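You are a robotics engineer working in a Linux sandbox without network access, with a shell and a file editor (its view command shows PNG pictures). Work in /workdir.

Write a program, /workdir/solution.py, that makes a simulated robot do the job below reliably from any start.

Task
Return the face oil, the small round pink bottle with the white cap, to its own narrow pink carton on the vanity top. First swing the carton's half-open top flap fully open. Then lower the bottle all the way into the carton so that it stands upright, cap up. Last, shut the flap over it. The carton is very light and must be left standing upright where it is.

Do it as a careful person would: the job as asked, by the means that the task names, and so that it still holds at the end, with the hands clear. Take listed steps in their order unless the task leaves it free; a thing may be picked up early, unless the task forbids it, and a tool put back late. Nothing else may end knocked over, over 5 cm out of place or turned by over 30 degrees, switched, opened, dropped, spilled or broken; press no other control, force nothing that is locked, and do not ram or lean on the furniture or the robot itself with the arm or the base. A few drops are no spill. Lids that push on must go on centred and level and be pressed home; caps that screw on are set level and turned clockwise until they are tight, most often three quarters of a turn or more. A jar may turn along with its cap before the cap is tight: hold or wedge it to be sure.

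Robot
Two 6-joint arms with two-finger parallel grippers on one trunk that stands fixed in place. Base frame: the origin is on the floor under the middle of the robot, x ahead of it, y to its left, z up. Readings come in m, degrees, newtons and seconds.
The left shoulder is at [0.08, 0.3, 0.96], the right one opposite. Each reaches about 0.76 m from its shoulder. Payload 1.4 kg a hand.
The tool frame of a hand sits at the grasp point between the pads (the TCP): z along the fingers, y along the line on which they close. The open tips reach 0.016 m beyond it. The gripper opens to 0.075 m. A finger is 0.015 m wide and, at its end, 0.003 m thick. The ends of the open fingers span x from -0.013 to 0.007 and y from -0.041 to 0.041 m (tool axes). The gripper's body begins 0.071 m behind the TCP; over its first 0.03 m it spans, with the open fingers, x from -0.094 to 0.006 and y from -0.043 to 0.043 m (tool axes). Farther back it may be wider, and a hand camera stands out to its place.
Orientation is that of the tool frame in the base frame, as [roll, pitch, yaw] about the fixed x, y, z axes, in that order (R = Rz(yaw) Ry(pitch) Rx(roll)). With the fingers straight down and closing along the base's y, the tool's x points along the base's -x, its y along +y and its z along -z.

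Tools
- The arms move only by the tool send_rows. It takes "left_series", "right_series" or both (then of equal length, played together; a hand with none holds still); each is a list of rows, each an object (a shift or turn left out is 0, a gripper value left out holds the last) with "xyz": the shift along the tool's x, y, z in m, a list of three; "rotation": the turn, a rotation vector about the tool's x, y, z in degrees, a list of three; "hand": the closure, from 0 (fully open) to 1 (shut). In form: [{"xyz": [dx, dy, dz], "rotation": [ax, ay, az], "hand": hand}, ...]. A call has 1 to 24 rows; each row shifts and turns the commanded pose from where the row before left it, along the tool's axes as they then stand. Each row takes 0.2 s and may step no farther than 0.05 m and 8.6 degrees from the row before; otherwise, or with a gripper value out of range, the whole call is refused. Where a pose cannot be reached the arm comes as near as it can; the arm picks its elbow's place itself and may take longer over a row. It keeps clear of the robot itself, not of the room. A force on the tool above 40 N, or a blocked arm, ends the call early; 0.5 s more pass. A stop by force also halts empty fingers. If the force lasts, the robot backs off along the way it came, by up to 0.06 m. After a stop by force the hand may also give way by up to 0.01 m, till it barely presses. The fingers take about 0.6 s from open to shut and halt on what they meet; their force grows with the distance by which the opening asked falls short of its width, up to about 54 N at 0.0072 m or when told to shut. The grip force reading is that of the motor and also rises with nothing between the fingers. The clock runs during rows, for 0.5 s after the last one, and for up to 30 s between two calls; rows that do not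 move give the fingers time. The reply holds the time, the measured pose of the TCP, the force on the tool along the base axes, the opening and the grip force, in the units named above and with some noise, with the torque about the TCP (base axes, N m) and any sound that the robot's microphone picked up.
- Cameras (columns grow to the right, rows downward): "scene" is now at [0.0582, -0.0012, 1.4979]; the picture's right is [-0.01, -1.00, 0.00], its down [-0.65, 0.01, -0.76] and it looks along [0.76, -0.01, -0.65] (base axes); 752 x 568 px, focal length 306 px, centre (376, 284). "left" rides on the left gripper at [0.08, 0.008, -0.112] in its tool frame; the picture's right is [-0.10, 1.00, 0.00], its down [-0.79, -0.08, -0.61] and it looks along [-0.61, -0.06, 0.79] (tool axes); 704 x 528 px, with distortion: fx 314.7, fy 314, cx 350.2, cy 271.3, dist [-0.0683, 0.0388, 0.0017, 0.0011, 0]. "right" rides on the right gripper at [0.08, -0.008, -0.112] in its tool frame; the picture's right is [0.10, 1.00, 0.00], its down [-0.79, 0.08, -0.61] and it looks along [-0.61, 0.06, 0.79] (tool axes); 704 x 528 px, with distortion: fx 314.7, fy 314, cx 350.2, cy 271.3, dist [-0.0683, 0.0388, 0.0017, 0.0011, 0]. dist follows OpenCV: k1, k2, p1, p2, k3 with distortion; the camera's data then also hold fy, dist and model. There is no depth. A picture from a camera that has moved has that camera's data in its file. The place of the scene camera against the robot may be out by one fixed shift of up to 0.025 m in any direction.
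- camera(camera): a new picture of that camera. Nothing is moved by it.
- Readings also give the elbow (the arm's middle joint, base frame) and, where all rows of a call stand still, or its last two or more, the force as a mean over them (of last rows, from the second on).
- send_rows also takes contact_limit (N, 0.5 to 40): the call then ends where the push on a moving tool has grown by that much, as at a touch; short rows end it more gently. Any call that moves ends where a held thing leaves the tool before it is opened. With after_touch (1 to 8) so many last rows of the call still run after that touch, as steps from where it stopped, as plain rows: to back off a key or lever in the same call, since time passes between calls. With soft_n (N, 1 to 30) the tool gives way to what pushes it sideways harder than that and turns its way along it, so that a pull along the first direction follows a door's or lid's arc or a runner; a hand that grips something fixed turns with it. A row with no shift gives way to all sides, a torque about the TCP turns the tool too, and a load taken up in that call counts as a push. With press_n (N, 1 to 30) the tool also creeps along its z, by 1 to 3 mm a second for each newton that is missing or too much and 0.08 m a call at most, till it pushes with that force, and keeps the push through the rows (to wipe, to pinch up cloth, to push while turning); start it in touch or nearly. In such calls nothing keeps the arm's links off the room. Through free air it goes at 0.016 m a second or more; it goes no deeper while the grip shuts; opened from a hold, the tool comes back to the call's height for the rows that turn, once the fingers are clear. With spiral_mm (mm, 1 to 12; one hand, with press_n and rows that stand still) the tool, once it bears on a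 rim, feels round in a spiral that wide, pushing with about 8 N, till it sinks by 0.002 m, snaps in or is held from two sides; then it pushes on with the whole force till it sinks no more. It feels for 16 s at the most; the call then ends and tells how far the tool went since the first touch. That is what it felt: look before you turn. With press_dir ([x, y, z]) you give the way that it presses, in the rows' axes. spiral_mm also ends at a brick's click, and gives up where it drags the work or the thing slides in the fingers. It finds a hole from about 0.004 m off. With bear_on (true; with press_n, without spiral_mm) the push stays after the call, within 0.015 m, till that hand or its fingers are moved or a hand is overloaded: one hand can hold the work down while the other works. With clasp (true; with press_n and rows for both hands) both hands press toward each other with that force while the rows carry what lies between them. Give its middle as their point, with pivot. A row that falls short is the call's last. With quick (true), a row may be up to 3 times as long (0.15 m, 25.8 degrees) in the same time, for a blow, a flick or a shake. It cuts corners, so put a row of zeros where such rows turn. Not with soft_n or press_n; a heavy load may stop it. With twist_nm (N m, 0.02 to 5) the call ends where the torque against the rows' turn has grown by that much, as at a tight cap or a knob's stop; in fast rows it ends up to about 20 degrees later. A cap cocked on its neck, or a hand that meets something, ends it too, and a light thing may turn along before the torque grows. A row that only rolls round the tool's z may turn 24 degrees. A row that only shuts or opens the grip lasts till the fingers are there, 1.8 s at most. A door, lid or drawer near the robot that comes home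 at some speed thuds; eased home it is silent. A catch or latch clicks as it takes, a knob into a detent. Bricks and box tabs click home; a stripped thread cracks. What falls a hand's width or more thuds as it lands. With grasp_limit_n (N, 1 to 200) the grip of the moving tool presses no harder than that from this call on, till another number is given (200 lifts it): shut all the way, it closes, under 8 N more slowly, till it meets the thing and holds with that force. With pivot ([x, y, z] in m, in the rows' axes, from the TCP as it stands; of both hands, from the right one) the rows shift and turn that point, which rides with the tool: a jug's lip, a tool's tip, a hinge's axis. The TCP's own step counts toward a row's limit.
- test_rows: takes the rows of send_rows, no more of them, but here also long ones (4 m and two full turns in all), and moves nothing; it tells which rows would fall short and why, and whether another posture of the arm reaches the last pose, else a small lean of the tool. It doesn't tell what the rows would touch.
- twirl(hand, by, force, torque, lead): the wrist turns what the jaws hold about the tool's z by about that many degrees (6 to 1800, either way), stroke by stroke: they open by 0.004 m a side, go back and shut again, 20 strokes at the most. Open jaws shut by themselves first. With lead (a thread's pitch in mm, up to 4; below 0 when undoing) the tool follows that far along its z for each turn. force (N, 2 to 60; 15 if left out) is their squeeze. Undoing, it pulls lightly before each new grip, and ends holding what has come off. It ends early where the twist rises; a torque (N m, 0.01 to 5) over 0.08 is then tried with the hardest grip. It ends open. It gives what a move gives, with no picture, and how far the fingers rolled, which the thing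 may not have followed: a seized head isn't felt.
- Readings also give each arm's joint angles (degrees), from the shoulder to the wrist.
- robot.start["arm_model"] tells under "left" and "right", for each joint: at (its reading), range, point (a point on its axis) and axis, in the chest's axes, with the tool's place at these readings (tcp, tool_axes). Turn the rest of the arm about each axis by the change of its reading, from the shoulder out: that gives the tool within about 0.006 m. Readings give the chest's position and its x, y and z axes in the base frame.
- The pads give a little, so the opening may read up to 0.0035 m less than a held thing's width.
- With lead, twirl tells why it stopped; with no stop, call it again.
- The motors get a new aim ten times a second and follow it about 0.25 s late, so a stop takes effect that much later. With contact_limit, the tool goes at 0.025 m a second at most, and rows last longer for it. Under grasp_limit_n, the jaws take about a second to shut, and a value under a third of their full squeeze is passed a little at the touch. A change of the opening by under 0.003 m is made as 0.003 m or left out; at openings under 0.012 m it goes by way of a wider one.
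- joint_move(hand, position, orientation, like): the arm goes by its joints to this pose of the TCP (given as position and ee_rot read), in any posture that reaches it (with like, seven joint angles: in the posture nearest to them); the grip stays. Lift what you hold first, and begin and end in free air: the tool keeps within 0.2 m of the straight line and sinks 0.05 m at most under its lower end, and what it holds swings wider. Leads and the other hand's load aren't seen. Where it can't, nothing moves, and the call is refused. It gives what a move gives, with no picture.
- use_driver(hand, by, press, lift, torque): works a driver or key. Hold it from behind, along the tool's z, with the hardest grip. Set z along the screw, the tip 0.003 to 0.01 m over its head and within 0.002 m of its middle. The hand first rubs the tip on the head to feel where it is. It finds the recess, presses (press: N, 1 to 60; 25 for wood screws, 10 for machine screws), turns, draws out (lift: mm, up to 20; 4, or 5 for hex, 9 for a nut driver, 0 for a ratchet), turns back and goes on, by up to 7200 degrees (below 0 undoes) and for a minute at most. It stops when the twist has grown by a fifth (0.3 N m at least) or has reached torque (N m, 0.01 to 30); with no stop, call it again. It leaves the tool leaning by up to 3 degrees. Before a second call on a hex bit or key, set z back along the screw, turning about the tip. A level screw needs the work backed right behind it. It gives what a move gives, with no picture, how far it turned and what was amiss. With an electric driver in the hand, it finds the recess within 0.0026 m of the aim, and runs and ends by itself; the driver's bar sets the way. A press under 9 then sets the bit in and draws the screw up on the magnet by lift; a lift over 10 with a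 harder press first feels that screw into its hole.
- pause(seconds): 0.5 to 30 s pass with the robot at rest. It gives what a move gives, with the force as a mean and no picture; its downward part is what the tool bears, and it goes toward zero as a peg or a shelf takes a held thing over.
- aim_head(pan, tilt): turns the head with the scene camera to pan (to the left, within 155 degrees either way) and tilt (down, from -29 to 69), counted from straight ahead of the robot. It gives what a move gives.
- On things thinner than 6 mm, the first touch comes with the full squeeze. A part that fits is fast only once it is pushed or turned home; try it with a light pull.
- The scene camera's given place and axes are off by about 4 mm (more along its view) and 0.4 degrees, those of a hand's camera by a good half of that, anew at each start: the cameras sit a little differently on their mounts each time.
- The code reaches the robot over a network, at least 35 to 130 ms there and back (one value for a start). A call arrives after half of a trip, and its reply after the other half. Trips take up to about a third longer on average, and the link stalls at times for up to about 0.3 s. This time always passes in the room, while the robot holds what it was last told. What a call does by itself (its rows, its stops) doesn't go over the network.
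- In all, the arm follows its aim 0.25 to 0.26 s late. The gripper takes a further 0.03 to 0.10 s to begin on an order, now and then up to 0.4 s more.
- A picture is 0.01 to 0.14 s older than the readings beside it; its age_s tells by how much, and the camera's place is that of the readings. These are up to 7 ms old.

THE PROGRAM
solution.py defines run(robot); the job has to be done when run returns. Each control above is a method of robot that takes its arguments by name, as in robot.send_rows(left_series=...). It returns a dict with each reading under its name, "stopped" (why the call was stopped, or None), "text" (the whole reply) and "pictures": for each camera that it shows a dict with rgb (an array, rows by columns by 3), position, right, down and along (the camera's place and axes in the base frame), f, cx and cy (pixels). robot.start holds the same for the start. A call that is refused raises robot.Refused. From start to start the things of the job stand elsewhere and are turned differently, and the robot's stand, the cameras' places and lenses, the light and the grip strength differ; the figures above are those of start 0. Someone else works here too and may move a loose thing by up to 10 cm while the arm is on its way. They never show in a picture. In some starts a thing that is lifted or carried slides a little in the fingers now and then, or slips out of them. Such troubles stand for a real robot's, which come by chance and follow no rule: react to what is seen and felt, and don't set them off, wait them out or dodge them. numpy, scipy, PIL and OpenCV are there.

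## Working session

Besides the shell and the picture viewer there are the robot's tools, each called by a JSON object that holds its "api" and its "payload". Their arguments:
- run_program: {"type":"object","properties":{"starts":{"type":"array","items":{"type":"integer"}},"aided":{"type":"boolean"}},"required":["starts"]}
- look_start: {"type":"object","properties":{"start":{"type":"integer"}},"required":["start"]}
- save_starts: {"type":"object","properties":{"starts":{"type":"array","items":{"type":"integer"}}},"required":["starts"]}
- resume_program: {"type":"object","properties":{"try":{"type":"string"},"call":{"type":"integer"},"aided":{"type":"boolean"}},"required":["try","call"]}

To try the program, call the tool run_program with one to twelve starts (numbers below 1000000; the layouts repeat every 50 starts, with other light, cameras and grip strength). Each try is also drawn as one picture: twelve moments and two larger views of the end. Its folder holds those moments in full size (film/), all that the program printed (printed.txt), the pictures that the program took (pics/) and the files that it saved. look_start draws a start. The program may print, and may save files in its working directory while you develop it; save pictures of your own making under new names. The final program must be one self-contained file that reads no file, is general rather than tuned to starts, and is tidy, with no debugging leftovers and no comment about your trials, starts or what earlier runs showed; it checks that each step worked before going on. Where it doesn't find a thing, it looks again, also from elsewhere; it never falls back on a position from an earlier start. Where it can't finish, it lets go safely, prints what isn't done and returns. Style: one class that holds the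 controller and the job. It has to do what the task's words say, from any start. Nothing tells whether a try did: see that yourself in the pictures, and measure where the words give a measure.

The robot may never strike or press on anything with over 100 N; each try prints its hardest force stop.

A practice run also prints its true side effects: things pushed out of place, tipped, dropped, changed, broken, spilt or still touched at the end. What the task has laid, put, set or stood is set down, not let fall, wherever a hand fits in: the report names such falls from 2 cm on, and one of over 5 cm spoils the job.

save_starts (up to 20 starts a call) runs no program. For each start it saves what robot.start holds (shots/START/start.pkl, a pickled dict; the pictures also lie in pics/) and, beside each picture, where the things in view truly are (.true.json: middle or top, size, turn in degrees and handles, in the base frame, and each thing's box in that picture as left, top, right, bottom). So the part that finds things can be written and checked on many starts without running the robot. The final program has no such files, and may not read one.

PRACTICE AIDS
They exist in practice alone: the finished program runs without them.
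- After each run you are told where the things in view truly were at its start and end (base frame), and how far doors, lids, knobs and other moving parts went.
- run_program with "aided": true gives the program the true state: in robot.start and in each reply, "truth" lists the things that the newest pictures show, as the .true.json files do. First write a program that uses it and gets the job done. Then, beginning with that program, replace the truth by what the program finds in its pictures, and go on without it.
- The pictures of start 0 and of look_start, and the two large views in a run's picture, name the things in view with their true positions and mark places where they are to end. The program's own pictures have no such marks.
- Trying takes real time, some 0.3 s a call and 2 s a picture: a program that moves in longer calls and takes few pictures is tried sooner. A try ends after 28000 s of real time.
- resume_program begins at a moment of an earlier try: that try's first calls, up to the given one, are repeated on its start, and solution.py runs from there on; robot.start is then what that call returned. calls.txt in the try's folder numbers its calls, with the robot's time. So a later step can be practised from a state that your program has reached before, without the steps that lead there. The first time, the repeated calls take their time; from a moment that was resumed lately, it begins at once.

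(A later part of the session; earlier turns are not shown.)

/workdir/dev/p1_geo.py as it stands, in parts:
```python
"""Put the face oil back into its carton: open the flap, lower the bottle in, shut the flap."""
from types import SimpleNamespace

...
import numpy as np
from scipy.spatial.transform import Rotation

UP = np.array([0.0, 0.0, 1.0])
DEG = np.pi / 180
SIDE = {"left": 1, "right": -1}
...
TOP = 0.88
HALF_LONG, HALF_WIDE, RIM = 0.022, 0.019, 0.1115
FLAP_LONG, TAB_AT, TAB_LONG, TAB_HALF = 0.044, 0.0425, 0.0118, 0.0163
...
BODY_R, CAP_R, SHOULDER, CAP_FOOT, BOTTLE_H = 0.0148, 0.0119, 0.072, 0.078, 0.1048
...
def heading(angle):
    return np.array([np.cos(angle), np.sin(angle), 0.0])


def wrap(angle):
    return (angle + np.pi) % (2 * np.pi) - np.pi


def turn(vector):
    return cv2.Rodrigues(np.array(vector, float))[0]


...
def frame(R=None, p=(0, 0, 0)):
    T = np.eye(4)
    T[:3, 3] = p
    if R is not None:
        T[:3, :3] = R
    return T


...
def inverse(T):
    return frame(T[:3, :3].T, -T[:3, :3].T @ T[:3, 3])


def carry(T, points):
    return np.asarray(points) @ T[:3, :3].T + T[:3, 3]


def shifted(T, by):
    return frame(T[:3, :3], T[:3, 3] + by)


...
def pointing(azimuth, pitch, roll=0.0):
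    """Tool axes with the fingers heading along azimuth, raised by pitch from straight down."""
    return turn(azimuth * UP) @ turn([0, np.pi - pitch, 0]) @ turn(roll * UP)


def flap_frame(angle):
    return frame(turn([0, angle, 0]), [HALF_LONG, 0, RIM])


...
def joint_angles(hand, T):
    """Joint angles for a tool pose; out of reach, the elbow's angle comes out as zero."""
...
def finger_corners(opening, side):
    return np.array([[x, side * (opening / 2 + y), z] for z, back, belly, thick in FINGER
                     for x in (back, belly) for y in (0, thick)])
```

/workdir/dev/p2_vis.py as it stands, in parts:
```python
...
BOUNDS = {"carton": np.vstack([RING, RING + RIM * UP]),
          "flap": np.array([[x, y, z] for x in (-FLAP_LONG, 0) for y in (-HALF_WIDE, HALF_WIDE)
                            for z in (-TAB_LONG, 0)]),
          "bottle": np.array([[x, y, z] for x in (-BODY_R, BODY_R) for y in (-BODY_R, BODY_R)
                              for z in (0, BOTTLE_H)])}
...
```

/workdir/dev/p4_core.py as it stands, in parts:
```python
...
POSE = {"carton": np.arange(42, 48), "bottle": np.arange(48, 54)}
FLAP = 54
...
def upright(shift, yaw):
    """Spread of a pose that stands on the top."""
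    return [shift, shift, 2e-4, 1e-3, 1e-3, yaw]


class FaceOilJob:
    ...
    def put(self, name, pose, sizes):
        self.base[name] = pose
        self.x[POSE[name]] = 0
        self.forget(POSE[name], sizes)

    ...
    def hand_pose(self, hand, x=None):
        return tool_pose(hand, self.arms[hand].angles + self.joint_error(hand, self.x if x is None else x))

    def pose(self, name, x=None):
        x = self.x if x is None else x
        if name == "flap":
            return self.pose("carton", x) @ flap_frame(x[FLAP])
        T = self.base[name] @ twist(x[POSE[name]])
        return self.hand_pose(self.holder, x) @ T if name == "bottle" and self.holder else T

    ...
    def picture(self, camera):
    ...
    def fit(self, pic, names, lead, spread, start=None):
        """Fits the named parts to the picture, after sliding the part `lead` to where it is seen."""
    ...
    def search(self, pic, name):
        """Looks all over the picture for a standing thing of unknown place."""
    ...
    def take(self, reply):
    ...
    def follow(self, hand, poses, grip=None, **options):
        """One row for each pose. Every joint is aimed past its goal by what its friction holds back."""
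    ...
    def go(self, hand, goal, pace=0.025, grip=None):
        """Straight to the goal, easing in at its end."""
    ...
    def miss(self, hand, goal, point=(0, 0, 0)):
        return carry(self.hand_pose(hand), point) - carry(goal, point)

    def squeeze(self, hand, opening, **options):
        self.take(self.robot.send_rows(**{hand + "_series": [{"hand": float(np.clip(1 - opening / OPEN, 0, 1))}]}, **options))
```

View /workdir/start0/pics/000_scene.png

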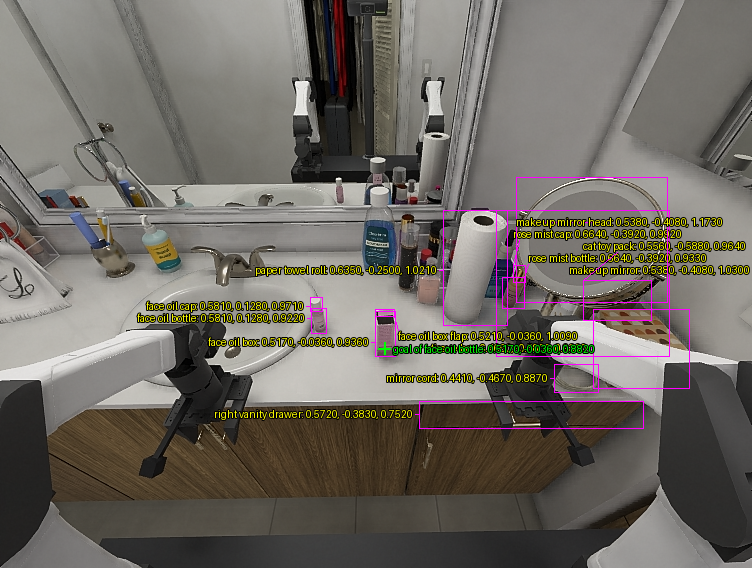

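```bash
cd /workdir/dev; cat > p3_solid.py <<'EOF'
# ---------------------------------------------------------------- clearances

def block(xs, ys, zs):
    return np.array([[x, y, z] for x in xs for y in ys for z in zs], float)


def drum(radius, low, high, middle=(0, 0), sides=10):
    ring = [radius / np.cos(np.pi / sides) * heading(2 * np.pi * k / sides) for k in range(sides)]
    return np.array([p + [*middle, z] for p in ring for z in (low, high)])


def solid(pieces, spacing):
    """Convex pieces as their face planes, with points spread along their edges."""
    planes, points = [], []
    for corners in pieces:
        hull = ConvexHull(corners)
        planes.append(np.unique(hull.equations.round(6), axis=0))
        edges = {tuple(sorted(np.delete(face, k))) for face, plane, others in zip(hull.simplices, hull.equations, hull.neighbors)
                 for k in range(3) if plane[:3] @ hull.equations[others[k], :3] < 0.98}
        points.append(corners[hull.vertices])
        for a, b in (corners[list(edge)] for edge in edges):
            points.append(np.linspace(a, b, int(np.linalg.norm(b - a) / spacing) + 2)[1:-1])
    return SimpleNamespace(planes=np.vstack(planes), points=np.vstack(points),
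                           firsts=np.cumsum([0] + [len(p) for p in planes[:-1]]))


def distances(body, points):
    """How far outside the body each point lies, at the least."""
    beyond = body.planes[:, :3] @ points.T + body.planes[:, 3:]
    return np.maximum.reduceat(beyond, body.firsts).min(0)


def gap(one, at_one, two, at_two):
    T = inverse(at_one) @ at_two
    return min(distances(one, carry(T, two.points)).min(), distances(two, carry(inverse(T), one.points)).min())


@lru_cache(None)
def fingers(opening):
    both = [finger_corners(opening, side) for side in (-1, 1)]
    return solid([corners[a:b] for corners in both for a, b in ((0, 16), (12, 20), (16, 24))], 0.008)


PALM = solid([block((-0.094, 0.007), (-0.046, 0.046), (-0.097, -0.059)), drum(0.033, -0.2, -0.095, (-0.0435, 0), 8),
              block((-0.01, 0.075), (-0.018, 0.018), (-0.135, -0.11)),
              block((0.068, 0.102), (-0.023, 0.023), (-0.137, -0.1))], 0.02)
CARTON = solid([BOUNDS["carton"]], 0.008)
BOTTLE = solid([drum(BODY_R, 0, SHOULDER), drum(CAP_R, SHOULDER, BOTTLE_H)], 0.015)
LID = solid([block((-FLAP_LONG, 0), (-HALF_WIDE, HALF_WIDE), (-0.0005, 0.0005)),
             block((-TAB_AT - 0.0005, -TAB_AT + 0.0005), (-TAB_HALF, TAB_HALF), (-TAB_LONG, 0))], 0.004)

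EOF
sed -i 's/^from types import SimpleNamespace/from functools import lru_cache\nfrom types import SimpleNamespace/; s/^from scipy.spatial.transform import Rotation/from scipy.spatial import ConvexHull\nfrom scipy.spatial.transform import Rotation/' p1_geo.py
cat > lib.py <<'EOF'
exec(''.join(open('/workdir/dev/'+f).read() for f in ('p1_geo.py','p2_vis.py','p3_solid.py','p4_core.py')))
np.set_printoptions(linewidth=200,suppress=True)
EOF
cat > t1.py <<'EOF'
from lib import *
import time
print(len(PALM.points),len(PALM.planes),len(fingers(0).points),len(fingers(0).planes))
C=frame(turn(5*DEG*UP),[.517,-.036,TOP])
H=frame(pointing(5*DEG,70*DEG),carry(C,[-.016,0,.058]))
print(joint_angles('right',H)/DEG, carry(H,PALM.points)[:,2].min())
for az,th in((-85,60),(-85,70),(-70,60)):
  R=pointing(az*DEG,th*DEG); tip=np.array([0.0015,0,0.0162])
  for r,a in((.032,25),(.032,50),(.032,90),(.032,150)):
    G=frame(R,carry(C,[HALF_LONG-r*np.cos(a*DEG),0.006,RIM+r*np.sin(a*DEG)])-R@tip)
    t=time.time()
    g=[gap(a_,G,b_,H) for a_ in(PALM,fingers(0)) for b_ in(PALM,fingers(.038))]
    t=time.time()-t
    print(az,th,a,(joint_angles('left',G)/DEG).round(0),np.round(g,3),round(gap(fingers(0),G,CARTON,C),4),[round(gap(fingers(0),G,LID,C@flap_frame(f*DEG)),4) for f in(a+5,a+10,a+20)],t)
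EOF
python3 t1.py
```

```text
176 28 338 44
[ 39.84164666  20.85881416 103.11212105 -10.05512862  32.46987264  13.39162118] 0.8763533670124043
-85 60 25 [-24.  37.  47.  55.  49.  42.] [0.015 0.016 0.01  0.005] 0.01 [np.float64(-0.0021), np.float64(-0.0031), np.float64(-0.0034)] 0.0038483142852783203
-85 60 50 [-24.  40.  40.  60.  50.  43.] [0.019 0.016 0.015 0.012] 0.0198 [np.float64(-0.003), np.float64(-0.0027), np.float64(-0.0027)] 0.0004527568817138672
-85 60 90 [-22.  49.  23.  69.  50.  44.] [0.028 0.013 0.028 0.032] 0.0225 [np.float64(-0.0033), np.float64(-0.0028), np.float64(-0.0031)] 0.00043773651123046875
-85 60 150 [-21.  63.   0.  80.  51.  46.] [0.036 0.04  0.05  0.055] 0.0216 [np.float64(-0.0012), np.float64(0.0009), np.float64(0.0054)] 0.0004367828369140625
-85 70 25 [-22.  32.  64.  33.  57.  34.] [0.02  0.018 0.012 0.008] 0.0097 [np.float64(-0.003), np.float64(-0.0029), np.float64(-0.0034)] 0.0005908012390136719
-85 70 50 [-21.  34.  58.  37.  57.  35.] [0.021 0.017 0.015 0.013] 0.0202 [np.float64(-0.003), np.float64(-0.0027), np.float64(-0.0025)] 0.00044989585876464844
-85 70 90 [-20.  39.  48.  43.  58.  36.] [0.027 0.013 0.029 0.032] 0.0226 [np.float64(-0.0033), np.float64(-0.0025), np.float64(-0.0028)] 0.00044035911560058594
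-85 70 150 [-19.  48.  37.  47.  59.  37.] [0.036 0.04  0.05  0.053] 0.0198 [np.float64(-0.0009), np.float64(0.0006), np.float64(0.0058)] 0.0004372596740722656
-70 60 25 [-27.  27.  66.  35.  36.  25.] [ 0.006  0.015 -0.001 -0.001] 0.01 [np.float64(-0.0024), np.float64(-0.0036), np.float64(-0.0035)] 0.000453948974609375
-70 60 50 [-26.  29.  60.  39.  37.  26.] [0.009 0.015 0.006 0.005] 0.0193 [np.float64(-0.0028), np.float64(-0.0033), np.float64(-0.0027)] 0.0004353523254394531
-70 60 90 [-25.  34.  51.  44.  38.  27.] [0.014 0.007 0.017 0.019] 0.0226 [np.float64(-0.0025), np.float64(-0.0025), np.float64(-0.0006)] 0.0004241466522216797
-70 60 150 [-23.  41.  43.  46.  39.  28.] [0.025 0.023 0.04  0.046] 0.0191 [np.float64(-0.0003), np.float64(0.0011), np.float64(0.0066)] 0.0004200935363769531
```

```bash
cd /workdir/dev; cat > e5.py <<'EOF'
import pickle
np.set_printoptions(linewidth=200,suppress=True)
TIP=np.array([0.0015,0,0.0162])
class Dev(FaceOilJob):
    def truth(s):
        r=s.robot.camera(camera='scene'); d={t['name']:t for t in r['truth']}
        return d.get('face oil box flap',{}).get('now'),d.get('oil box',{}).get('top'),d.get('oil box',{}).get('yaw'),d.get('face oil box',{}).get('tilt')
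    def look(s,h,names=('carton','flap','bottle'),lead='carton'):
        pic=s.picture(h); f=s.fit(pic,names,lead,s.spread); s.x,s.spread=f.x,f.spread
        C=s.pose('carton'); print('look',h,{str(k):round(float(v),2) for k,v in f.support.items()},'surprise %.1f'%f.surprise,C[:3,3].round(4),'%.1f %.1f'%(np.arctan2(C[1,0],C[0,0])/DEG,s.x[FLAP]/DEG))
    def ready(s):
        for h,sg in SIDE.items(): s.go(h,frame(pointing(-10*sg*DEG,30*DEG),[0.28,0.27*sg,1.08]))
        s.take(s.robot.aim_head(pan=0,tilt=50)); pic=s.picture('scene')
        for n in('carton','bottle'): f=s.search(pic,n); print(n,f.support,s.pose(n)[:3,3].round(4))
def touch(C,R,phi,r,y,sign,extra=0):
    F=C@flap_frame(phi); G=frame(R,carry(F,[-r,y,-sign*0.03])-R@TIP); n=F[:3,2]*sign
    plate=solid([block((-FLAP_LONG,0),(-HALF_WIDE,HALF_WIDE),(-.0005,.0005))],.004)
    for i in range(12): G=shifted(G,n*gap(fingers(0),G,plate,F)*0.9)
    return shifted(G,n*extra)
def run(robot):
    s=Dev(robot); s.ready()
    for h,az in(('left',-60),('right',15)):
        for back,up,t,da in((.13,.18,40,10*SIDE[h]),(.10,.15,50,0)):
            s.go(h,frame(pointing((az+da)*DEG,t*DEG),s.pose('carton')[:3,3]-heading((az+da)*DEG)*back+UP*up)); s.look(h)
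    h='right'; az=lambda: np.arctan2(s.pose('carton')[1,0],s.pose('carton')[0,0])
    for back,up in((.07,.10),(.045,.07)):
        s.go(h,frame(pointing(az(),66*DEG),carry(s.pose('carton'),[-back,0,up])),.01); s.look(h)
    H=frame(pointing(az(),66*DEG),carry(s.pose('carton'),[-.016,0,.06])); s.go(h,H,.005); s.look(h); H=frame(pointing(az(),66*DEG),carry(s.pose('carton'),[-.016,0,.06])); s.go(h,H,.005); print(s.miss(h,H))
    s.squeeze(h,0.048); s.squeeze(h,0,grasp_limit_n=3); print(s.reading['right_opening'],s.reading['right_gripper_force'],s.truth()); s.look(h); s.look('left')
    h='left'; s.squeeze(h,0); C=s.pose('carton'); R=pointing(az()-88*DEG,70*DEG)
    G=touch(C,R,45*DEG,.028,.012,1,-.004)
    s.go(h,shifted(G,.03*C[:3,1]),.01); s.look(h); C=s.pose('carton'); G=touch(C,R,45*DEG,.028,.012,1,-.004); s.go(h,G,.004); print(s.truth()); s.picture(h); s.picture('right')
    for a0 in range(45,160,20):
        path=[touch(C,R,min(a,163)*DEG,.03,.012,1) for a in range(a0+4,a0+21,4)]
        s.follow(h,path); print(a0+20,(s.miss(h,path[-1])*1e3).round(1),s.truth(),s.reading['right_opening']); s.picture(h); s.picture('right')
    s.go(h,shifted(s.hand_pose(h),UP*.02),.005); print(s.truth()); s.go(h,shifted(s.hand_pose(h),.05*C[:3,1]),.01); s.picture(h); robot.pause(seconds=10); print(s.truth())
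    s.squeeze('right',.06); print(s.truth())
EOF
cat p1_geo.py p2_vis.py p3_solid.py p4_core.py e5.py > ../solution.py
```

```text
(no output)
```

{"api": "run_program", "payload": {"starts": [0], "aided": true}}

```text
start 0: the program ran to its end; ended at 73 s after 63 calls; force stops 0; side effects: none; picture: runs/009_start0/film.png
truly, at the start (base frame, m): face oil box flap middle [0.521, -0.036, 1.009], turned to 45.0 degrees (shut 0.0, open 160.0); face oil bottle middle [0.581, 0.128, 0.922], turned 168.0 degrees; oil box top [0.517, -0.036, 0.882], turned -85.0 degrees; mirror cord middle [0.441, -0.467, 0.887]; mirror light knob middle [0.509, -0.365, 0.918], turned to 0.0 degrees (shut 0.0, open 90.0); makeup mirror middle [0.538, -0.408, 1.03], turned -146.0 degrees; right vanity drawer middle [0.572, -0.383, 0.752], slid to 0.0 (shut 0.0, open 0.36); tissue box middle [0.466, -0.58, 0.936], turned -90.0 degrees; face oil cap middle [0.581, 0.128, 0.971], turned 168.0 degrees; face oil box middle [0.517, -0.036, 0.936], turned -85.0 degrees; mirror plug middle [0.592, -0.501, 0.888], turned -108.0 degrees; paper towel roll middle [0.635, -0.25, 1.021], turned 110.0 degrees; rose mist bottle middle [0.664, -0.392, 0.933], turned -125.0 degrees; cat toy pack middle [0.556, -0.588, 0.964], turned -98.0 degrees; rose mist cap middle [0.664, -0.392, 0.992], turned -125.0 degrees; makeup mirror head middle [0.538, -0.408, 1.173], turned to 37.0 degrees (shut -20.0, open 200.0)
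truly, at the end (base frame, m): face oil box flap middle [0.565, -0.036, 1.0], turned to 159.7 degrees (shut 0.0, open 160.0); face oil bottle middle [0.581, 0.128, 0.922], turned 168.0 degrees; oil box top [0.52, -0.039, 0.882], turned -86.0 degrees; face oil box middle [0.52, -0.039, 0.936], turned -86.0 degrees; face oil cap middle [0.581, 0.128, 0.971], turned 168.0 degrees; pink lotion bottle middle [0.688, -0.164, 0.937], turned -96.0 degrees; pink lotion cap middle [0.688, -0.164, 0.998], turned -96.0 degrees; pink lotion spray button middle [0.688, -0.164, 1.006], slid to -0.0 (shut 0.0, open 0.005); black body mist spray button middle [0.743, -0.11, 1.068], slid to -0.0 (shut 0.0, open 0.005); black body mist cap middle [0.743, -0.11, 1.062], turned -102.0 degrees; black body mist bottle middle [0.743, -0.11, 0.968], turned -102.0 degrees; paper towel roll middle [0.635, -0.25, 1.021], turned 110.0 degrees; mouthwash bottle middle [0.828, -0.031, 1.009], turned -104.0 degrees; mouthwash cap middle [0.828, -0.031, 1.128], turned -104.0 degrees; brow gel bottle middle [0.772, -0.165, 0.927], turned -90.0 degrees; brow gel cap middle [0.772, -0.165, 0.975], turned -90.0 degrees
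truly, parts that move: face oil box flap turns from 0 (shut) to 160 (open) degrees: 45 at the start, 44.9 to 159.7 on the way, 159.7 at the end; mirror light knob turns from 0 (shut) to 90 (open) degrees: 0 at the start, 0 to 0 on the way, 0 at the end; right vanity drawer slides from 0 (shut) to 360 (open) mm: 0 at the start, 0 to 0 on the way, 0 at the end; makeup mirror head turns from -20 (shut) to 200 (open) degrees: 37 at the start, 37 to 37 on the way, 37 at the end; pink lotion spray button slides from 0 (shut) to 5 (open) mm: -0 at the start, -0 to -0 on the way, -0 at the end; black body mist spray button slides from 0 (shut) to 5 (open) mm: -0 at the start, -0 to -0 on the way, -0 at the end
carton {np.str_('flap'): np.float64(0.9351146848176933), np.str_('carton'): np.float64(0.911433802307526)} [ 0.5293 -0.0278  0.88  ]
bottle {np.str_('bottle'): np.float64(0.9284582562882079)} [0.5942 0.1417 0.88  ]
look left {'flap': 0.55, 'carton': 0.63, 'bottle': 0.87} surprise 2.2 [ 0.5259 -0.0355  0.88  ] 0.1 45.0
look left {'flap': 0.53, 'carton': 0.67, 'bottle': 0.82} surprise 3.2 [ 0.5244 -0.0358  0.88  ] 1.9 45.2
look right {'flap': 0.84, 'carton': 0.8, 'bottle': 0.93} surprise 2.5 [ 0.5249 -0.0368  0.88  ] 2.4 45.2
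look right {'flap': 0.82, 'carton': 0.82, 'bottle': 0.8} surprise 2.8 [ 0.5224 -0.0372  0.8801] 3.4 45.2
look right {'flap': 0.83, 'carton': 0.95, 'bottle': 0.83} surprise 4.4 [ 0.5186 -0.0396  0.8801] 3.7 45.2
look right {'flap': 0.93, 'carton': 0.85, 'bottle': 0.79} surprise 1.7 [ 0.5186 -0.0394  0.8801] 3.7 45.2
look right {'carton': 0.85, 'bottle': 0.72} surprise 2.1 [ 0.5183 -0.0404  0.8801] 3.8 45.2
[ 0.0004649   0.00049576 -0.00044602]
0.0375 6.5 (45.0, [0.517, -0.036, 0.882], -86.0, 0)
look right {'carton': 0.68, 'bottle': 0.78} surprise 1.7 [ 0.5182 -0.0404  0.8801] 3.8 45.2
look left {'flap': 0.36, 'carton': 0.88, 'bottle': 0.88} surprise 4.1 [ 0.5179 -0.0407  0.8801] 3.7 45.2
look left {'flap': 0.13, 'carton': 0.94} surprise 1.3 [ 0.5174 -0.0399  0.8801] 3.8 45.2
(44.9, [0.518, -0.036, 0.882], -86.0, 0)
65 [ 0.9  1.1 -2.3] (63.5, [0.518, -0.037, 0.882], -86.0, 0) 0.0375
85 [ 0.2  1.4 -1.4] (82.3, [0.518, -0.037, 0.882], -86.0, 0) 0.0375
105 [-1.3  0.6 -1.2] (97.1, [0.519, -0.038, 0.882], -86.0, 0) 0.0375
125 [-0.9 -1.2  0.2] (120.8, [0.519, -0.039, 0.882], -86.0, 0) 0.0375
145 [ 0.2 -0.7  2.8] (139.2, [0.519, -0.039, 0.883], -86.0, 0) 0.0375
165 [-0.7 -0.5  2.8] (157.7, [0.519, -0.039, 0.883], -86.0, 0) 0.0375
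(159.6, [0.519, -0.039, 0.882], -86.0, 0)
(159.6, [0.52, -0.039, 0.882], -86.0, 0)
(159.7, [0.52, -0.039, 0.882], -86.0, 0)
```

View /workdir/runs/009_start0/film.png

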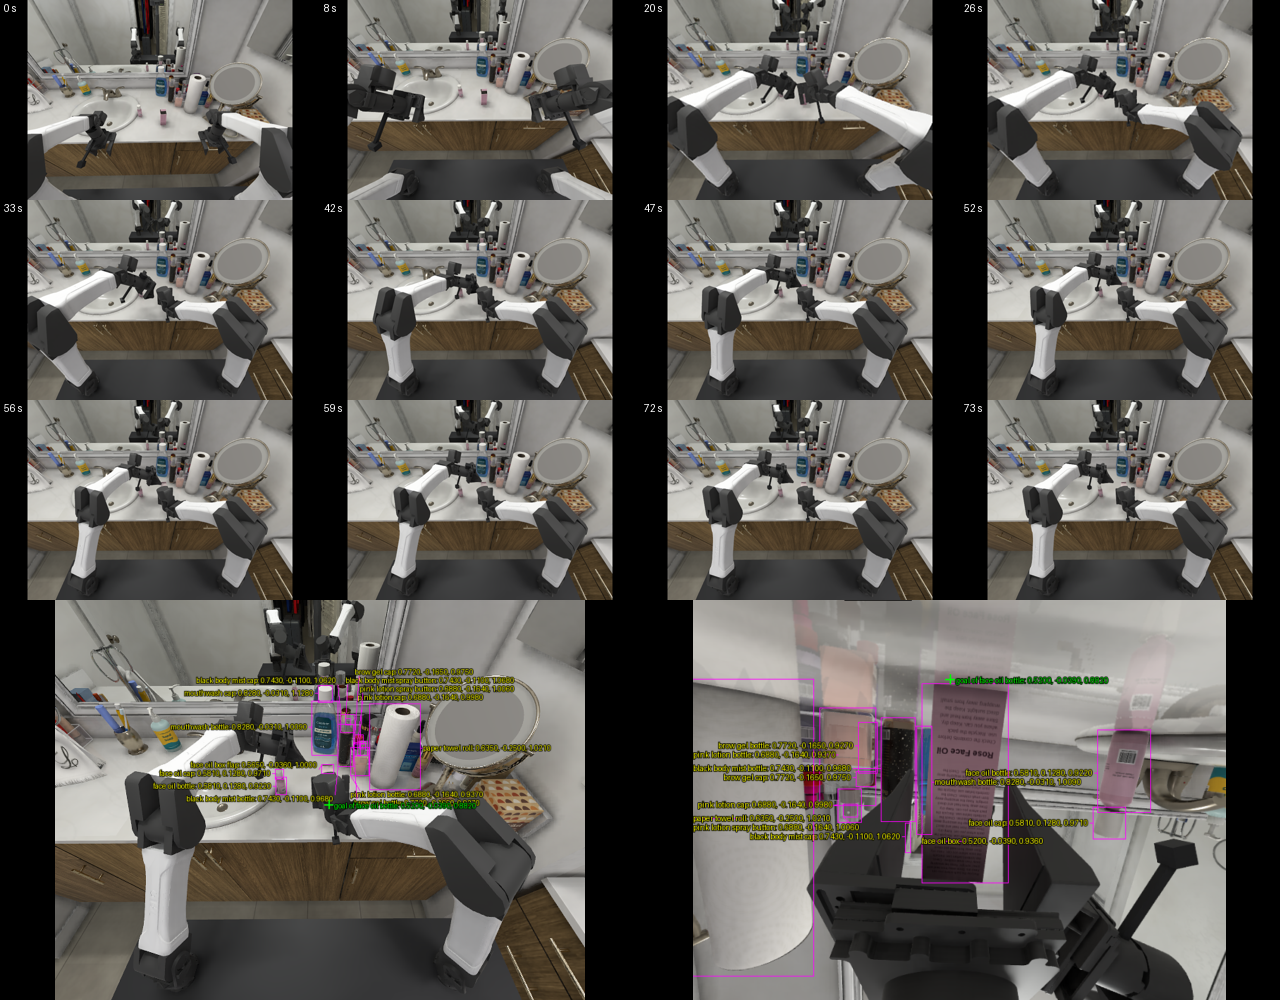

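```bash
cd /workdir; ls runs/009_start0/pics | grep png | tr '\n' ' '; cut -c1-260 runs/009_start0/calls.txt | tail -42
```

```text
000_left.png 000_right.png 000_scene.png 005_scene.png 007_left.png 010_left.png 012_right.png 015_right.png 017_right.png 020_right.png 022_right.png 027_scene.png 028_right.png 029_left.png 033_left.png 035_scene.png 036_left.png 037_right.png 039_scene.png 040_left.png 041_right.png 043_scene.png 044_left.png 045_right.png 047_scene.png 048_left.png 049_right.png 051_scene.png 052_left.png 053_right.png 055_scene.png 056_left.png 057_right.png 059_scene.png 060_left.png 061_right.png 063_scene.png 065_left.png 068_scene.png 070_scene.png 22 33.4 s camera
23 33.5 s camera
24 33.7 s camera
25 35.1 s send_rows
26 39.1 s send_rows
27 39.3 s camera
28 42.0 s send_rows
29 42.1 s camera
30 42.3 s camera
31 42.5 s camera
32 44.4 s send_rows
33 44.5 s camera
34 44.6 s camera
35 45.0 s camera
36 46.9 s send_rows
37 47.0 s camera
38 47.1 s camera
39 47.3 s camera
40 49.2 s send_rows
41 49.3 s camera
42 49.4 s camera
43 49.5 s camera
44 51.5 s send_rows
45 51.5 s camera
46 51.7 s camera
47 51.8 s camera
48 53.9 s send_rows
49 54.0 s camera
50 54.2 s camera
51 54.3 s camera
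52 56.2 s send_rows
53 56.3 s camera
54 56.5 s camera
55 56.6 s camera
56 58.7 s send_rows
57 58.8 s camera
58 61.2 s send_rows
59 61.4 s camera
60 72.0 s pause
61 72.1 s camera
62 73.2 s send_rows
63 73.3 s camera
```

```bash
cd /workdir; cat > dev/mk.py <<'EOF'
import sys,cv2,numpy as np
# mk.py run cols scale names...
run,cols,sc=sys.argv[1],int(sys.argv[2]),float(sys.argv[3]); t=[]
for n in sys.argv[4:]:
    im=cv2.imread(f'/workdir/runs/{run}/pics/{n}.png')
    if 'scene' not in n: im=im[::-1,::-1]
    im=cv2.resize(np.ascontiguousarray(im),(int(704*sc),int(528*sc)),interpolation=cv2.INTER_AREA); cv2.putText(im,n,(4,14),0,.45,(0,255,255),1); t.append(im)
while len(t)%cols: t.append(np.zeros_like(t[0]))
cv2.imwrite('/workdir/m.png',np.vstack([np.hstack(t[i:i+cols]) for i in range(0,len(t),cols)]))
EOF
python3 dev/mk.py 009_start0 3 0.7 029_left 033_left 036_left 044_left 052_left 060_left 065_left 037_right 045_right
```

```text
(no output)
```

View /workdir/m.png

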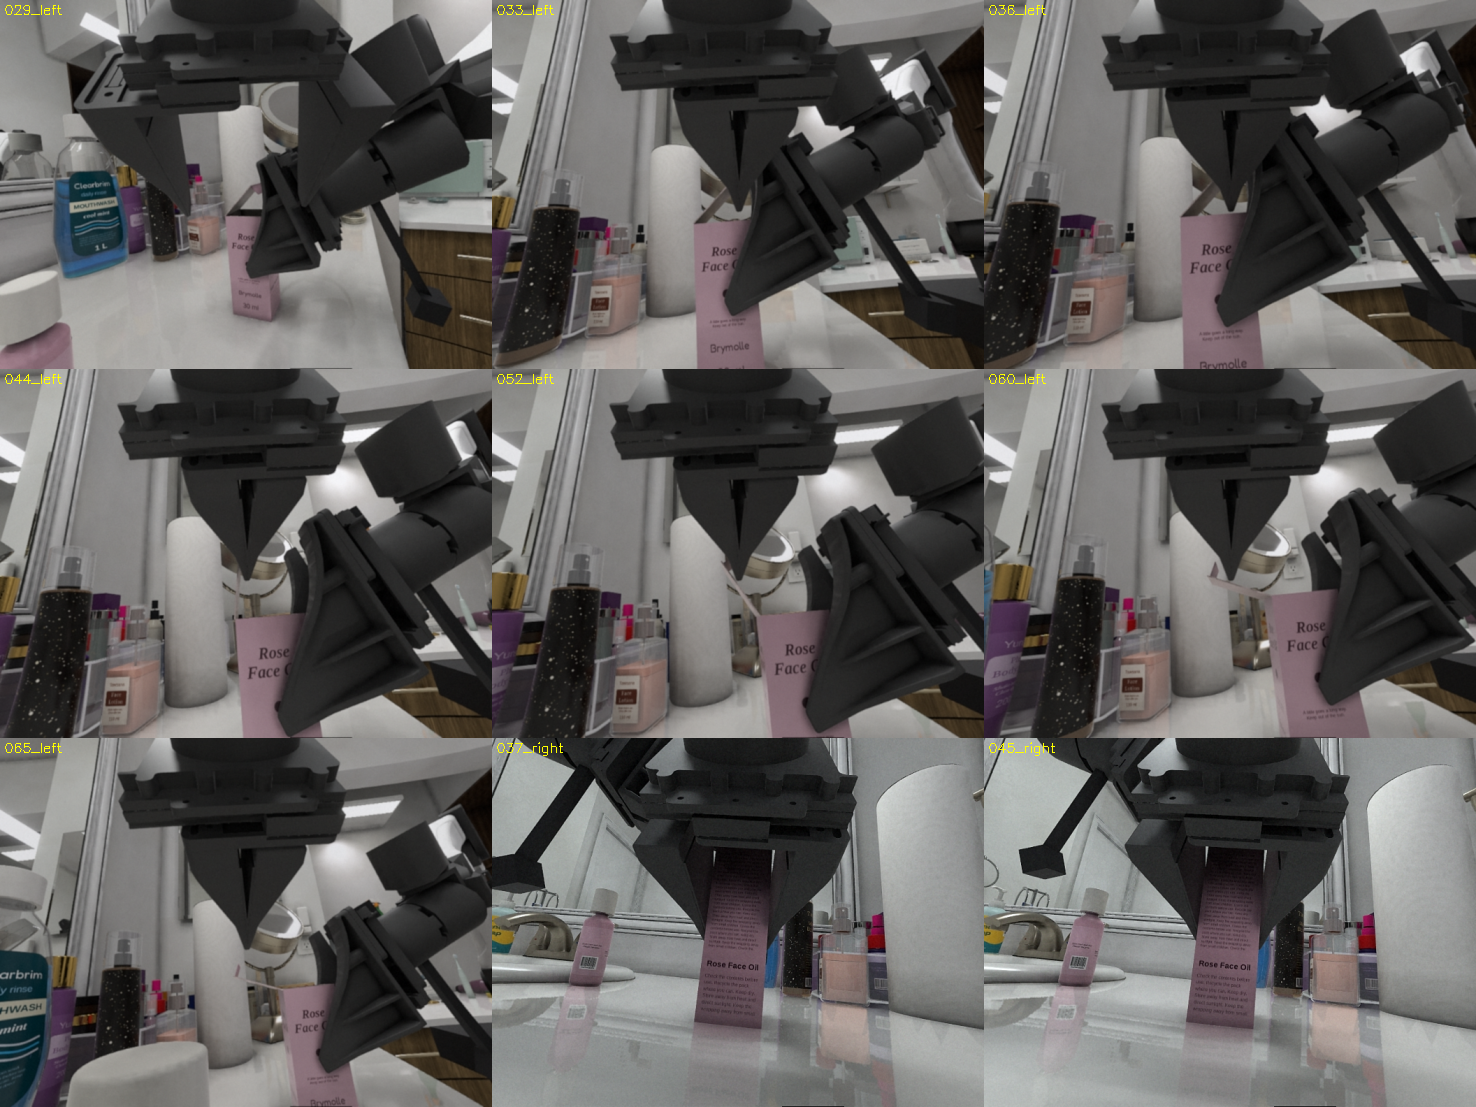

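```bash
cd /workdir/dev; python3 - <<'EOF'
s=open('e5.py').read()
s=s[:s.index("    for a0 in range(45,160,20):")]
s=s.replace("print(s.truth()); s.picture(h); s.picture('right')","print(s.truth(),s.reading['right_position'])")
s+='''    path=[touch(C,R,a*DEG,.03,.012,1,.003*(a/160)) for a in range(48,165,4)]
    s.follow(h,path[:20]); s.follow(h,path[20:]); print(s.truth(),s.reading['right_position'])
    s.go(h,shifted(s.hand_pose(h),UP*.04),.01); s.go(h,shifted(s.hand_pose(h),.05*C[:3,1]+UP*.03),.01,grip=0)
    s.squeeze('right',.075); s.go('right',shifted(s.hand_pose('right'),-.06*C[:3,0]+.03*UP)); s.x[FLAP]=160*DEG; s.shake('carton',upright(.003,.05))
    s.go('right',frame(pointing(35*DEG,60*DEG),carry(C,[0,0,.17])-heading(35*DEG)*.10)); s.look('right')
    th=60*DEG; ab=-20*DEG; R=pointing(ab,th); pad=np.array([.0056,0,.005])
    for back,up in((.08,.06),(.04,.02),(.01,.02)):
        s.go(h,frame(R,carry(s.pose('bottle'),[0,0,BOTTLE_H+up])-heading(ab)*back)); s.look(h,lead='bottle')
    G=lambda: frame(R,carry(s.pose('bottle'),[0,0,BOTTLE_H-.009])-R@pad)
    s.go(h,G(),.005); s.look(h,lead='bottle'); s.go(h,G(),.005); print('miss',s.miss(h,G()),bot(s))
    s.squeeze(h,0.034); s.squeeze(h,0,grasp_limit_n=20); print(s.reading['left_opening'],s.reading['left_gripper_force'],bot(s))
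    rel=inverse(s.hand_pose(h))@s.pose('bottle'); s.holder=h; s.put('bottle',rel,[1e-4]*6); s.shake('bottle',[.002]*3+[.04,.04,.001],.1)
    s.go(h,shifted(s.hand_pose(h),UP*.05),.01); s.look(h,lead='bottle'); print(bot(s),s.pose('bottle')[:3,2:].T)
    def over(z):
        B=s.pose('bottle'); Hd=s.hand_pose(h); Rn=turn(np.cross(B[:3,2],UP))@Hd[:3,:3]; Rn=turn(UP*wrap(-33*DEG-np.arctan2(Rn[1,2],Rn[0,2])))@Rn
        return frame(Rn,carry(s.pose('carton'),[0,0,z])-Rn@(inverse(Hd)@B)[:3,3])
    s.go(h,shifted(s.hand_pose(h),UP*.08)); s.go(h,over(RIM+.02),.015)
    for z in(RIM+.012,RIM+.006,RIM-.01,RIM-.04,.03,.015,.008):
        s.look('right'); s.look(h,lead='bottle'); print('rel',(inverse(s.pose('carton'))@s.pose('bottle'))[:3,2:].T.round(4),bot(s),s.truth())
        s.go(h,over(z),.005)
    s.look('right'); print('rel',(inverse(s.pose('carton'))@s.pose('bottle'))[:3,2:].T.round(4),bot(s),s.truth())
    s.squeeze(h,.029); s.picture('right'); print(bot(s),s.truth()); s.holder=None; del s.base['bottle']
    s.go(h,shifted(s.hand_pose(h),UP*.04),.005); s.look('right'); print(bot(s),s.truth())
    s.squeeze(h,0); C=s.pose('carton'); R=pointing(az()-80*DEG,70*DEG)
    G=touch(C,R,160*DEG,.034,.012,-1,-.005); s.go(h,shifted(G,.04*C[:3,1]+.05*UP)); s.go(h,shifted(G,.03*C[:3,1])); s.look(h); C=s.pose('carton'); s.go(h,touch(C,R,160*DEG,.034,.012,-1,-.005),.005)
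    for a0 in range(160,0,-20):
        path=[touch(C,R,a*DEG,.034,.012,-1) for a in range(a0-4,a0-21,-4)]
        s.follow(h,path); print(a0-20,(s.miss(h,path[-1])*1e3).round(1),s.truth(),s.reading['left_ft_force']); s.picture('right')
    for k in range(3):
        s.go(h,shifted(path[-1],-UP*.002*(k+1)),.002); print(s.truth(),s.reading['left_ft_force'],s.reading['text'][-150:])
    s.go(h,shifted(s.hand_pose(h),UP*.04),.005); robot.pause(seconds=5); print(s.truth(),bot(s)); s.picture('right')
def bot(s):
    r=s.robot.camera(camera='scene'); d={t['name']:t for t in r['truth']}; b=d.get('face oil bottle',{}); return b.get('centre'),b.get('tilt')
'''
s=s.replace("    def ready(s):","""    def shake(s,name,sizes,height=0):
        A=np.eye(6); A[0,4],A[1,3]=-height,height; e=POSE[name]; s.spread[np.ix_(e,e)]+=A@np.diag(np.square(sizes))@A.T
    def ready(s):""")
open('e6.py','w').write(s)
EOF
cat p1_geo.py p2_vis.py p3_solid.py p4_core.py e6.py > ../solution.py
```

```text
(no output)
```

{"api": "run_program", "payload": {"starts": [0], "aided": true}}

```text
start 0: the program ran to its end; ended at 151 s after 142 calls; force stops 0; side effects: none; picture: runs/010_start0/film.png
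truly, at the start (base frame, m): face oil box flap middle [0.521, -0.036, 1.009], turned to 45.0 degrees (shut 0.0, open 160.0); face oil bottle middle [0.581, 0.128, 0.922], turned 168.0 degrees; oil box top [0.517, -0.036, 0.882], turned -85.0 degrees; mirror cord middle [0.441, -0.467, 0.887]; mirror light knob middle [0.509, -0.365, 0.918], turned to 0.0 degrees (shut 0.0, open 90.0); makeup mirror middle [0.538, -0.408, 1.03], turned -146.0 degrees; right vanity drawer middle [0.572, -0.383, 0.752], slid to 0.0 (shut 0.0, open 0.36); tissue box middle [0.466, -0.58, 0.936], turned -90.0 degrees; face oil cap middle [0.581, 0.128, 0.971], turned 168.0 degrees; face oil box middle [0.517, -0.036, 0.936], turned -85.0 degrees; mirror plug middle [0.592, -0.501, 0.888], turned -108.0 degrees; paper towel roll middle [0.635, -0.25, 1.021], turned 110.0 degrees; rose mist bottle middle [0.664, -0.392, 0.933], turned -125.0 degrees; cat toy pack middle [0.556, -0.588, 0.964], turned -98.0 degrees; rose mist cap middle [0.664, -0.392, 0.992], turned -125.0 degrees; makeup mirror head middle [0.538, -0.408, 1.173], turned to 37.0 degrees (shut -20.0, open 200.0)
truly, at the end (base frame, m): face oil box flap middle [0.527, -0.042, 1.011], turned to 54.2 degrees (shut 0.0, open 160.0); oil box top [0.521, -0.045, 0.882], turned -66.0 degrees; face oil cap middle [0.522, -0.041, 0.973], turned 165.0 degrees; face oil box middle [0.521, -0.045, 0.936], turned -66.0 degrees; pink lotion spray button middle [0.688, -0.164, 1.006], slid to -0.0 (shut 0.0, open 0.005); pink lotion cap middle [0.688, -0.164, 0.998], turned -96.0 degrees; paper towel roll middle [0.635, -0.25, 1.021], turned 110.0 degrees; black body mist spray button middle [0.743, -0.11, 1.068], slid to -0.0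 (shut 0.0, open 0.005); black body mist cap middle [0.743, -0.11, 1.062], turned -102.0 degrees; pink lotion bottle middle [0.688, -0.164, 0.937], turned -96.0 degrees; black body mist bottle middle [0.743, -0.11, 0.968], turned -102.0 degrees; brow gel cap middle [0.772, -0.165, 0.975], turned -90.0 degrees; roll-on perfume cap middle [0.755, -0.217, 0.983], turned -90.0 degrees; brow gel bottle middle [0.772, -0.165, 0.927], turned -90.0 degrees; mouthwash bottle middle [0.828, -0.031, 1.009], turned -104.0 degrees; mouthwash cap middle [0.828, -0.031, 1.128], turned -104.0 degrees
truly, parts that move: face oil box flap turns from 0 (shut) to 160 (open) degrees: 45 at the start, 44.9 to 160 on the way, 54.2 at the end; mirror light knob turns from 0 (shut) to 90 (open) degrees: 0 at the start, 0 to 0 on the way, 0 at the end; right vanity drawer slides from 0 (shut) to 360 (open) mm: 0 at the start, 0 to 0 on the way, 0 at the end; makeup mirror head turns from -20 (shut) to 200 (open) degrees: 37 at the start, 37 to 37 on the way, 37 at the end; pink lotion spray button slides from 0 (shut) to 5 (open) mm: -0 at the start, -0 to -0 on the way, -0 at the end; black body mist spray button slides from 0 (shut) to 5 (open) mm: -0 at the start, -0 to -0 on the way, -0 at the end; cold tap lever turns from 0 (shut) to 75 (open) degrees: 0 at the start, 0 to 0 on the way, 0 at the end
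19, -0.037, 0.882], -86.0, 0)
look right {'carton': 0.93, 'flap': 0.86, 'bottle': 0.9} surprise 0.9 [ 0.5201 -0.0406  0.8804] 4.0 160.3
look left {'carton': 0.89, 'flap': 0.62, 'bottle': 0.89} surprise 2.5 [ 0.5201 -0.0404  0.8804] 4.0 160.4
rel [[-0.0041 -0.0024  1.    ]
 [ 0.0017  0.0017  0.0306]] (None, None) (160.0, [0.519, -0.037, 0.882], -86.0, 0)
look right {'carton': 0.3, 'flap': 0.52, 'bottle': 0.0} surprise 1.6 [ 0.5201 -0.0404  0.8804] 4.0 160.4
look left {'carton': 0.73, 'flap': 0.25, 'bottle': 0.94} surprise 2.3 [ 0.5197 -0.04    0.8804] 4.1 160.4
rel [[-0.0112  0.0129  0.9999]
 [ 0.0026 -0.0026  0.0192]] (None, None) (160.0, [0.519, -0.037, 0.883], -86.0, 2)
look right {'carton': 0.22, 'flap': 0.41, 'bottle': 0.0} surprise 1.0 [ 0.5197 -0.04    0.8804] 4.1 160.4
rel [[-0.0341  0.0201  0.9992]
 [ 0.0069 -0.0045  0.0196]] (None, None) (160.0, [0.519, -0.039, 0.883], -85.0, 3)
(None, None) (160.0, [0.521, -0.046, 0.883], -70.0, 2)
look right {'carton': 0.28, 'flap': 0.48} surprise 0.4 [ 0.5197 -0.04    0.8804] 4.1 160.4
(None, None) (160.0, [0.521, -0.046, 0.882], -70.0, 0)
look left {'carton': 0.55, 'flap': 0.15} surprise 7.3 [ 0.5172 -0.037   0.8804] 4.6 160.4
140 [-0.5  1.6 -2.6] (160.0, [0.521, -0.046, 0.882], -70.0, 0) [-0.8, 0.3, -3.0]
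120 [2.1 0.1 1.1] (142.6, [0.521, -0.046, 0.882], -69.0, 0) [6.2, -2.2, 0.7]
100 [-0.4  1.  -1.5] (113.9, [0.521, -0.045, 0.882], -67.0, 0) [5.4, -1.8, 1.9]
80 [-0.4  0.6 -0.9] (94.9, [0.521, -0.045, 0.882], -66.0, 0) [6.0, -1.4, 0.2]
60 [-0.5  0.2  0.2] (74.7, [0.521, -0.045, 0.882], -66.0, 0) [9.4, -2.1, 1.2]
40 [-0.3 -0.2 -0.3] (56.7, [0.521, -0.045, 0.882], -66.0, 0) [7.6, -1.4, 1.5]
20 [-0.2  0.6  0. ] (54.2, [0.521, -0.045, 0.882], -66.0, 0) [5.5, -0.8, 1.2]
0 [-0.5 -0.7  1.8] (54.2, [0.521, -0.045, 0.882], -66.0, 0) [4.8, -1.1, 0.7]
(54.2, [0.521, -0.045, 0.882], -66.0, 0) [-2.4, 0.1, 0.3] z of: [90.0, -140.0]
chest position: [-0.0, -0.0002, 0.96]
chest axes: [[1.0, 0.0, 0.0], [0.0, 1.0, 0.0], [0.0, 0.0, 1.0]]
head pan, tilt: [0.0, 50.0]
(54.2, [0.521, -0.045, 0.882], -66.0, 0) [3.5, 0.3, 1.5] z of: [90.0, -140.0]
chest position: [-0.0, -0.0002, 0.96]
chest axes: [[1.0, 0.0, 0.0], [0.0, 1.0, 0.0], [0.0, 0.0, 1.0]]
head pan, tilt: [0.0, 50.0]
(54.2, [0.521, -0.045, 0.882], -66.0, 0) [-2.1, 1.4, -0.2] z of: [90.0, -140.0]
chest position: [-0.0, -0.0002, 0.96]
chest axes: [[1.0, 0.0, 0.0], [0.0, 1.0, 0.0], [0.0, 0.0, 1.0]]
head pan, tilt: [0.0, 50.0]
(54.2, [0.521, -0.045, 0.882], -66.0, 0) (None, None)
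```

```bash
cd /workdir; cat runs/010_start0/printed.txt | tail -n +9 | head -50
```

```text
look right {'carton': 0.84, 'bottle': 0.82} surprise 1.2 [ 0.5185 -0.0396  0.8801] 3.8 45.1
[0.00055155 0.00047331 0.00068167]
0.0375 7.1 (45.0, [0.518, -0.035, 0.882], -85.0, 0)
look right {'carton': 0.67, 'bottle': 0.81} surprise 1.7 [ 0.5186 -0.0398  0.8802] 3.8 45.1
look left {'carton': 0.8, 'flap': 0.53, 'bottle': 0.69} surprise 3.4 [ 0.5184 -0.0401  0.8802] 3.7 45.1
look left {'carton': 0.94, 'flap': 0.16} surprise 1.1 [ 0.5178 -0.0393  0.8802] 3.9 45.1
(44.9, [0.518, -0.035, 0.882], -85.0, 0) [0.504, -0.0338, 0.9506]
(160.0, [0.519, -0.037, 0.882], -86.0, 0) [0.5043, -0.0348, 0.9504]
look right {'carton': 0.92, 'flap': 0.73, 'bottle': 0.88} surprise 1.6 [ 0.5194 -0.0415  0.8802] 4.2 160.0
look left {'carton': 0.82, 'flap': 0.67, 'bottle': 0.84} surprise 2.1 [ 0.519  -0.0408  0.8803] 4.2 160.0
look left {'carton': 0.89, 'flap': 0.71, 'bottle': 0.78} surprise 1.3 [ 0.5191 -0.0409  0.8803] 4.1 160.0
look left {'carton': 0.92, 'flap': 0.76, 'bottle': 0.77} surprise 1.0 [ 0.519  -0.0404  0.8803] 4.1 160.1
look left {'carton': 0.97, 'flap': 0.81, 'bottle': 0.77} surprise 1.8 [ 0.519  -0.0404  0.8803] 4.1 160.1
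miss [-0.00063215  0.00065368 -0.00378658] ([0.581, 0.128, 0.922], 0)
0.0231 15.8 ([0.581, 0.128, 0.922], 0)
look left {'carton': 0.94, 'flap': 0.84, 'bottle': 0.75} surprise 1.4 [ 0.5191 -0.0403  0.8803] 4.1 160.1
([0.578, 0.128, 0.963], 1) [[ 0.00724074 -0.01585305  0.99984811]
 [ 0.57858263  0.12509709  0.92031214]]
look right {'carton': 0.92, 'flap': 0.75, 'bottle': 0.89} surprise 1.3 [ 0.5193 -0.04    0.8803] 4.1 160.2
look left {'carton': 0.47, 'flap': 0.78, 'bottle': 0.48} surprise 1.1 [ 0.5195 -0.0403  0.8803] 4.1 160.2
rel [[ 0.0105 -0.012   0.9999]
 [-0.0018 -0.0002  0.1291]] ([0.518, -0.038, 1.051], 1) (160.0, [0.519, -0.037, 0.882], -86.0, 0)
look right {'carton': 0.96, 'flap': 0.81, 'bottle': 0.84} surprise 1.2 [ 0.5196 -0.0404  0.8803] 4.1 160.2
look left {'carton': 0.38, 'flap': 0.71, 'bottle': 0.52} surprise 2.0 [ 0.5194 -0.0398  0.8803] 4.1 160.2
rel [[ 0.0231 -0.0264  0.9994]
 [-0.0029  0.004   0.1124]] ([0.517, -0.034, 1.035], 2) (160.0, [0.519, -0.037, 0.882], -86.0, 0)
look right {'carton': 0.95, 'flap': 0.74, 'bottle': 0.87} surprise 1.0 [ 0.5195 -0.0399  0.8803] 4.1 160.2
look left {'carton': 0.33, 'flap': 0.8, 'bottle': 0.55} surprise 0.8 [ 0.5194 -0.0397  0.8803] 4.2 160.2
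rel [[ 0.008  -0.0057  1.    ]
 [-0.0011  0.0019  0.1145]] ([0.518, -0.035, 1.037], 1) (160.0, [0.519, -0.037, 0.882], -86.0, 0)
look right {'carton': 0.94, 'flap': 0.79, 'bottle': 0.81} surprise 1.2 [ 0.5195 -0.0398  0.8804] 4.1 160.2
look left {'carton': 0.78, 'flap': 0.36, 'bottle': 0.52} surprise 2.2 [ 0.5197 -0.0403  0.8804] 4.1 160.3
rel [[ 0.0051 -0.0026  1.    ]
 [-0.0012  0.0005  0.1004]] ([0.518, -0.037, 1.023], 1) (160.0, [0.519, -0.037, 0.882], -86.0, 0)
look right {'carton': 0.95, 'flap': 0.84, 'bottle': 0.8} surprise 2.1 [ 0.5201 -0.0407  0.8804] 4.1 160.3
look left {'carton': 0.84, 'flap': 0.56, 'bottle': 0.62} surprise 2.8 [ 0.5201 -0.0406  0.8804] 4.0 160.3
rel [[ 0.0011 -0.0009  1.    ]
 [-0.0012 -0.0008  0.0708]] ([0.517, -0.038, 0.994], 0) (160.0, [0.519, -0.037, 0.882], -86.0, 0)
look right {'carton': 0.93, 'flap': 0.86, 'bottle': 0.9} surprise 0.9 [ 0.5201 -0.0406  0.8804] 4.0 160.3
look left {'carton': 0.89, 'flap': 0.62, 'bottle': 0.89} surprise 2.5 [ 0.5201 -0.0404  0.8804] 4.0 160.4
rel [[-0.0041 -0.0024  1.    ]
 [ 0.0017  0.0017  0.0306]] (None, None) (160.0, [0.519, -0.037, 0.882], -86.0, 0)
look right {'carton': 0.3, 'flap': 0.52, 'bottle': 0.0} surprise 1.6 [ 0.5201 -0.0404  0.8804] 4.0 160.4
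look left {'carton': 0.73, 'flap': 0.25, 'bottle': 0.94} surprise 2.3 [ 0.5197 -0.04    0.8804] 4.1 160.4
rel [[-0.0112  0.0129  0.9999]
 [ 0.0026 -0.0026  0.0192]] (None, None) (160.0, [0.519, -0.037, 0.883], -86.0, 2)
look right {'carton': 0.22, 'flap': 0.41, 'bottle': 0.0} surprise 1.0 [ 0.5197 -0.04    0.8804] 4.1 160.4
rel [[-0.0341  0.0201  0.9992]
 [ 0.0069 -0.0045  0.0196]] (None, None) (160.0, [0.519, -0.039, 0.883], -85.0, 3)
(None, None) (160.0, [0.521, -0.046, 0.883], -70.0, 2)
```

```bash
cd /workdir; ls runs/010_start0/pics | grep -E "(left|right).png" | tr '\n' ' '
```

```text
000_left.png 000_right.png 007_left.png 010_left.png 012_right.png 015_right.png 017_right.png 020_right.png 022_right.png 028_right.png 029_left.png 033_left.png 046_right.png 049_left.png 051_left.png 053_left.png 056_left.png 063_left.png 068_right.png 069_left.png 073_right.png 074_left.png 078_right.png 079_left.png 083_right.png 084_left.png 088_right.png 089_left.png 093_right.png 094_left.png 098_right.png 099_left.png 103_right.png 107_right.png 111_right.png 118_left.png 122_right.png 125_right.png 128_right.png 131_right.png 134_right.png 137_right.png 140_right.png 143_right.png 155_right.png 
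```

```bash
cd /workdir; python3 dev/mk.py 010_start0 3 0.7 056_left 073_right 074_left 093_right 098_right 099_left 107_right 125_right 137_right
```

```text
(no output)
```

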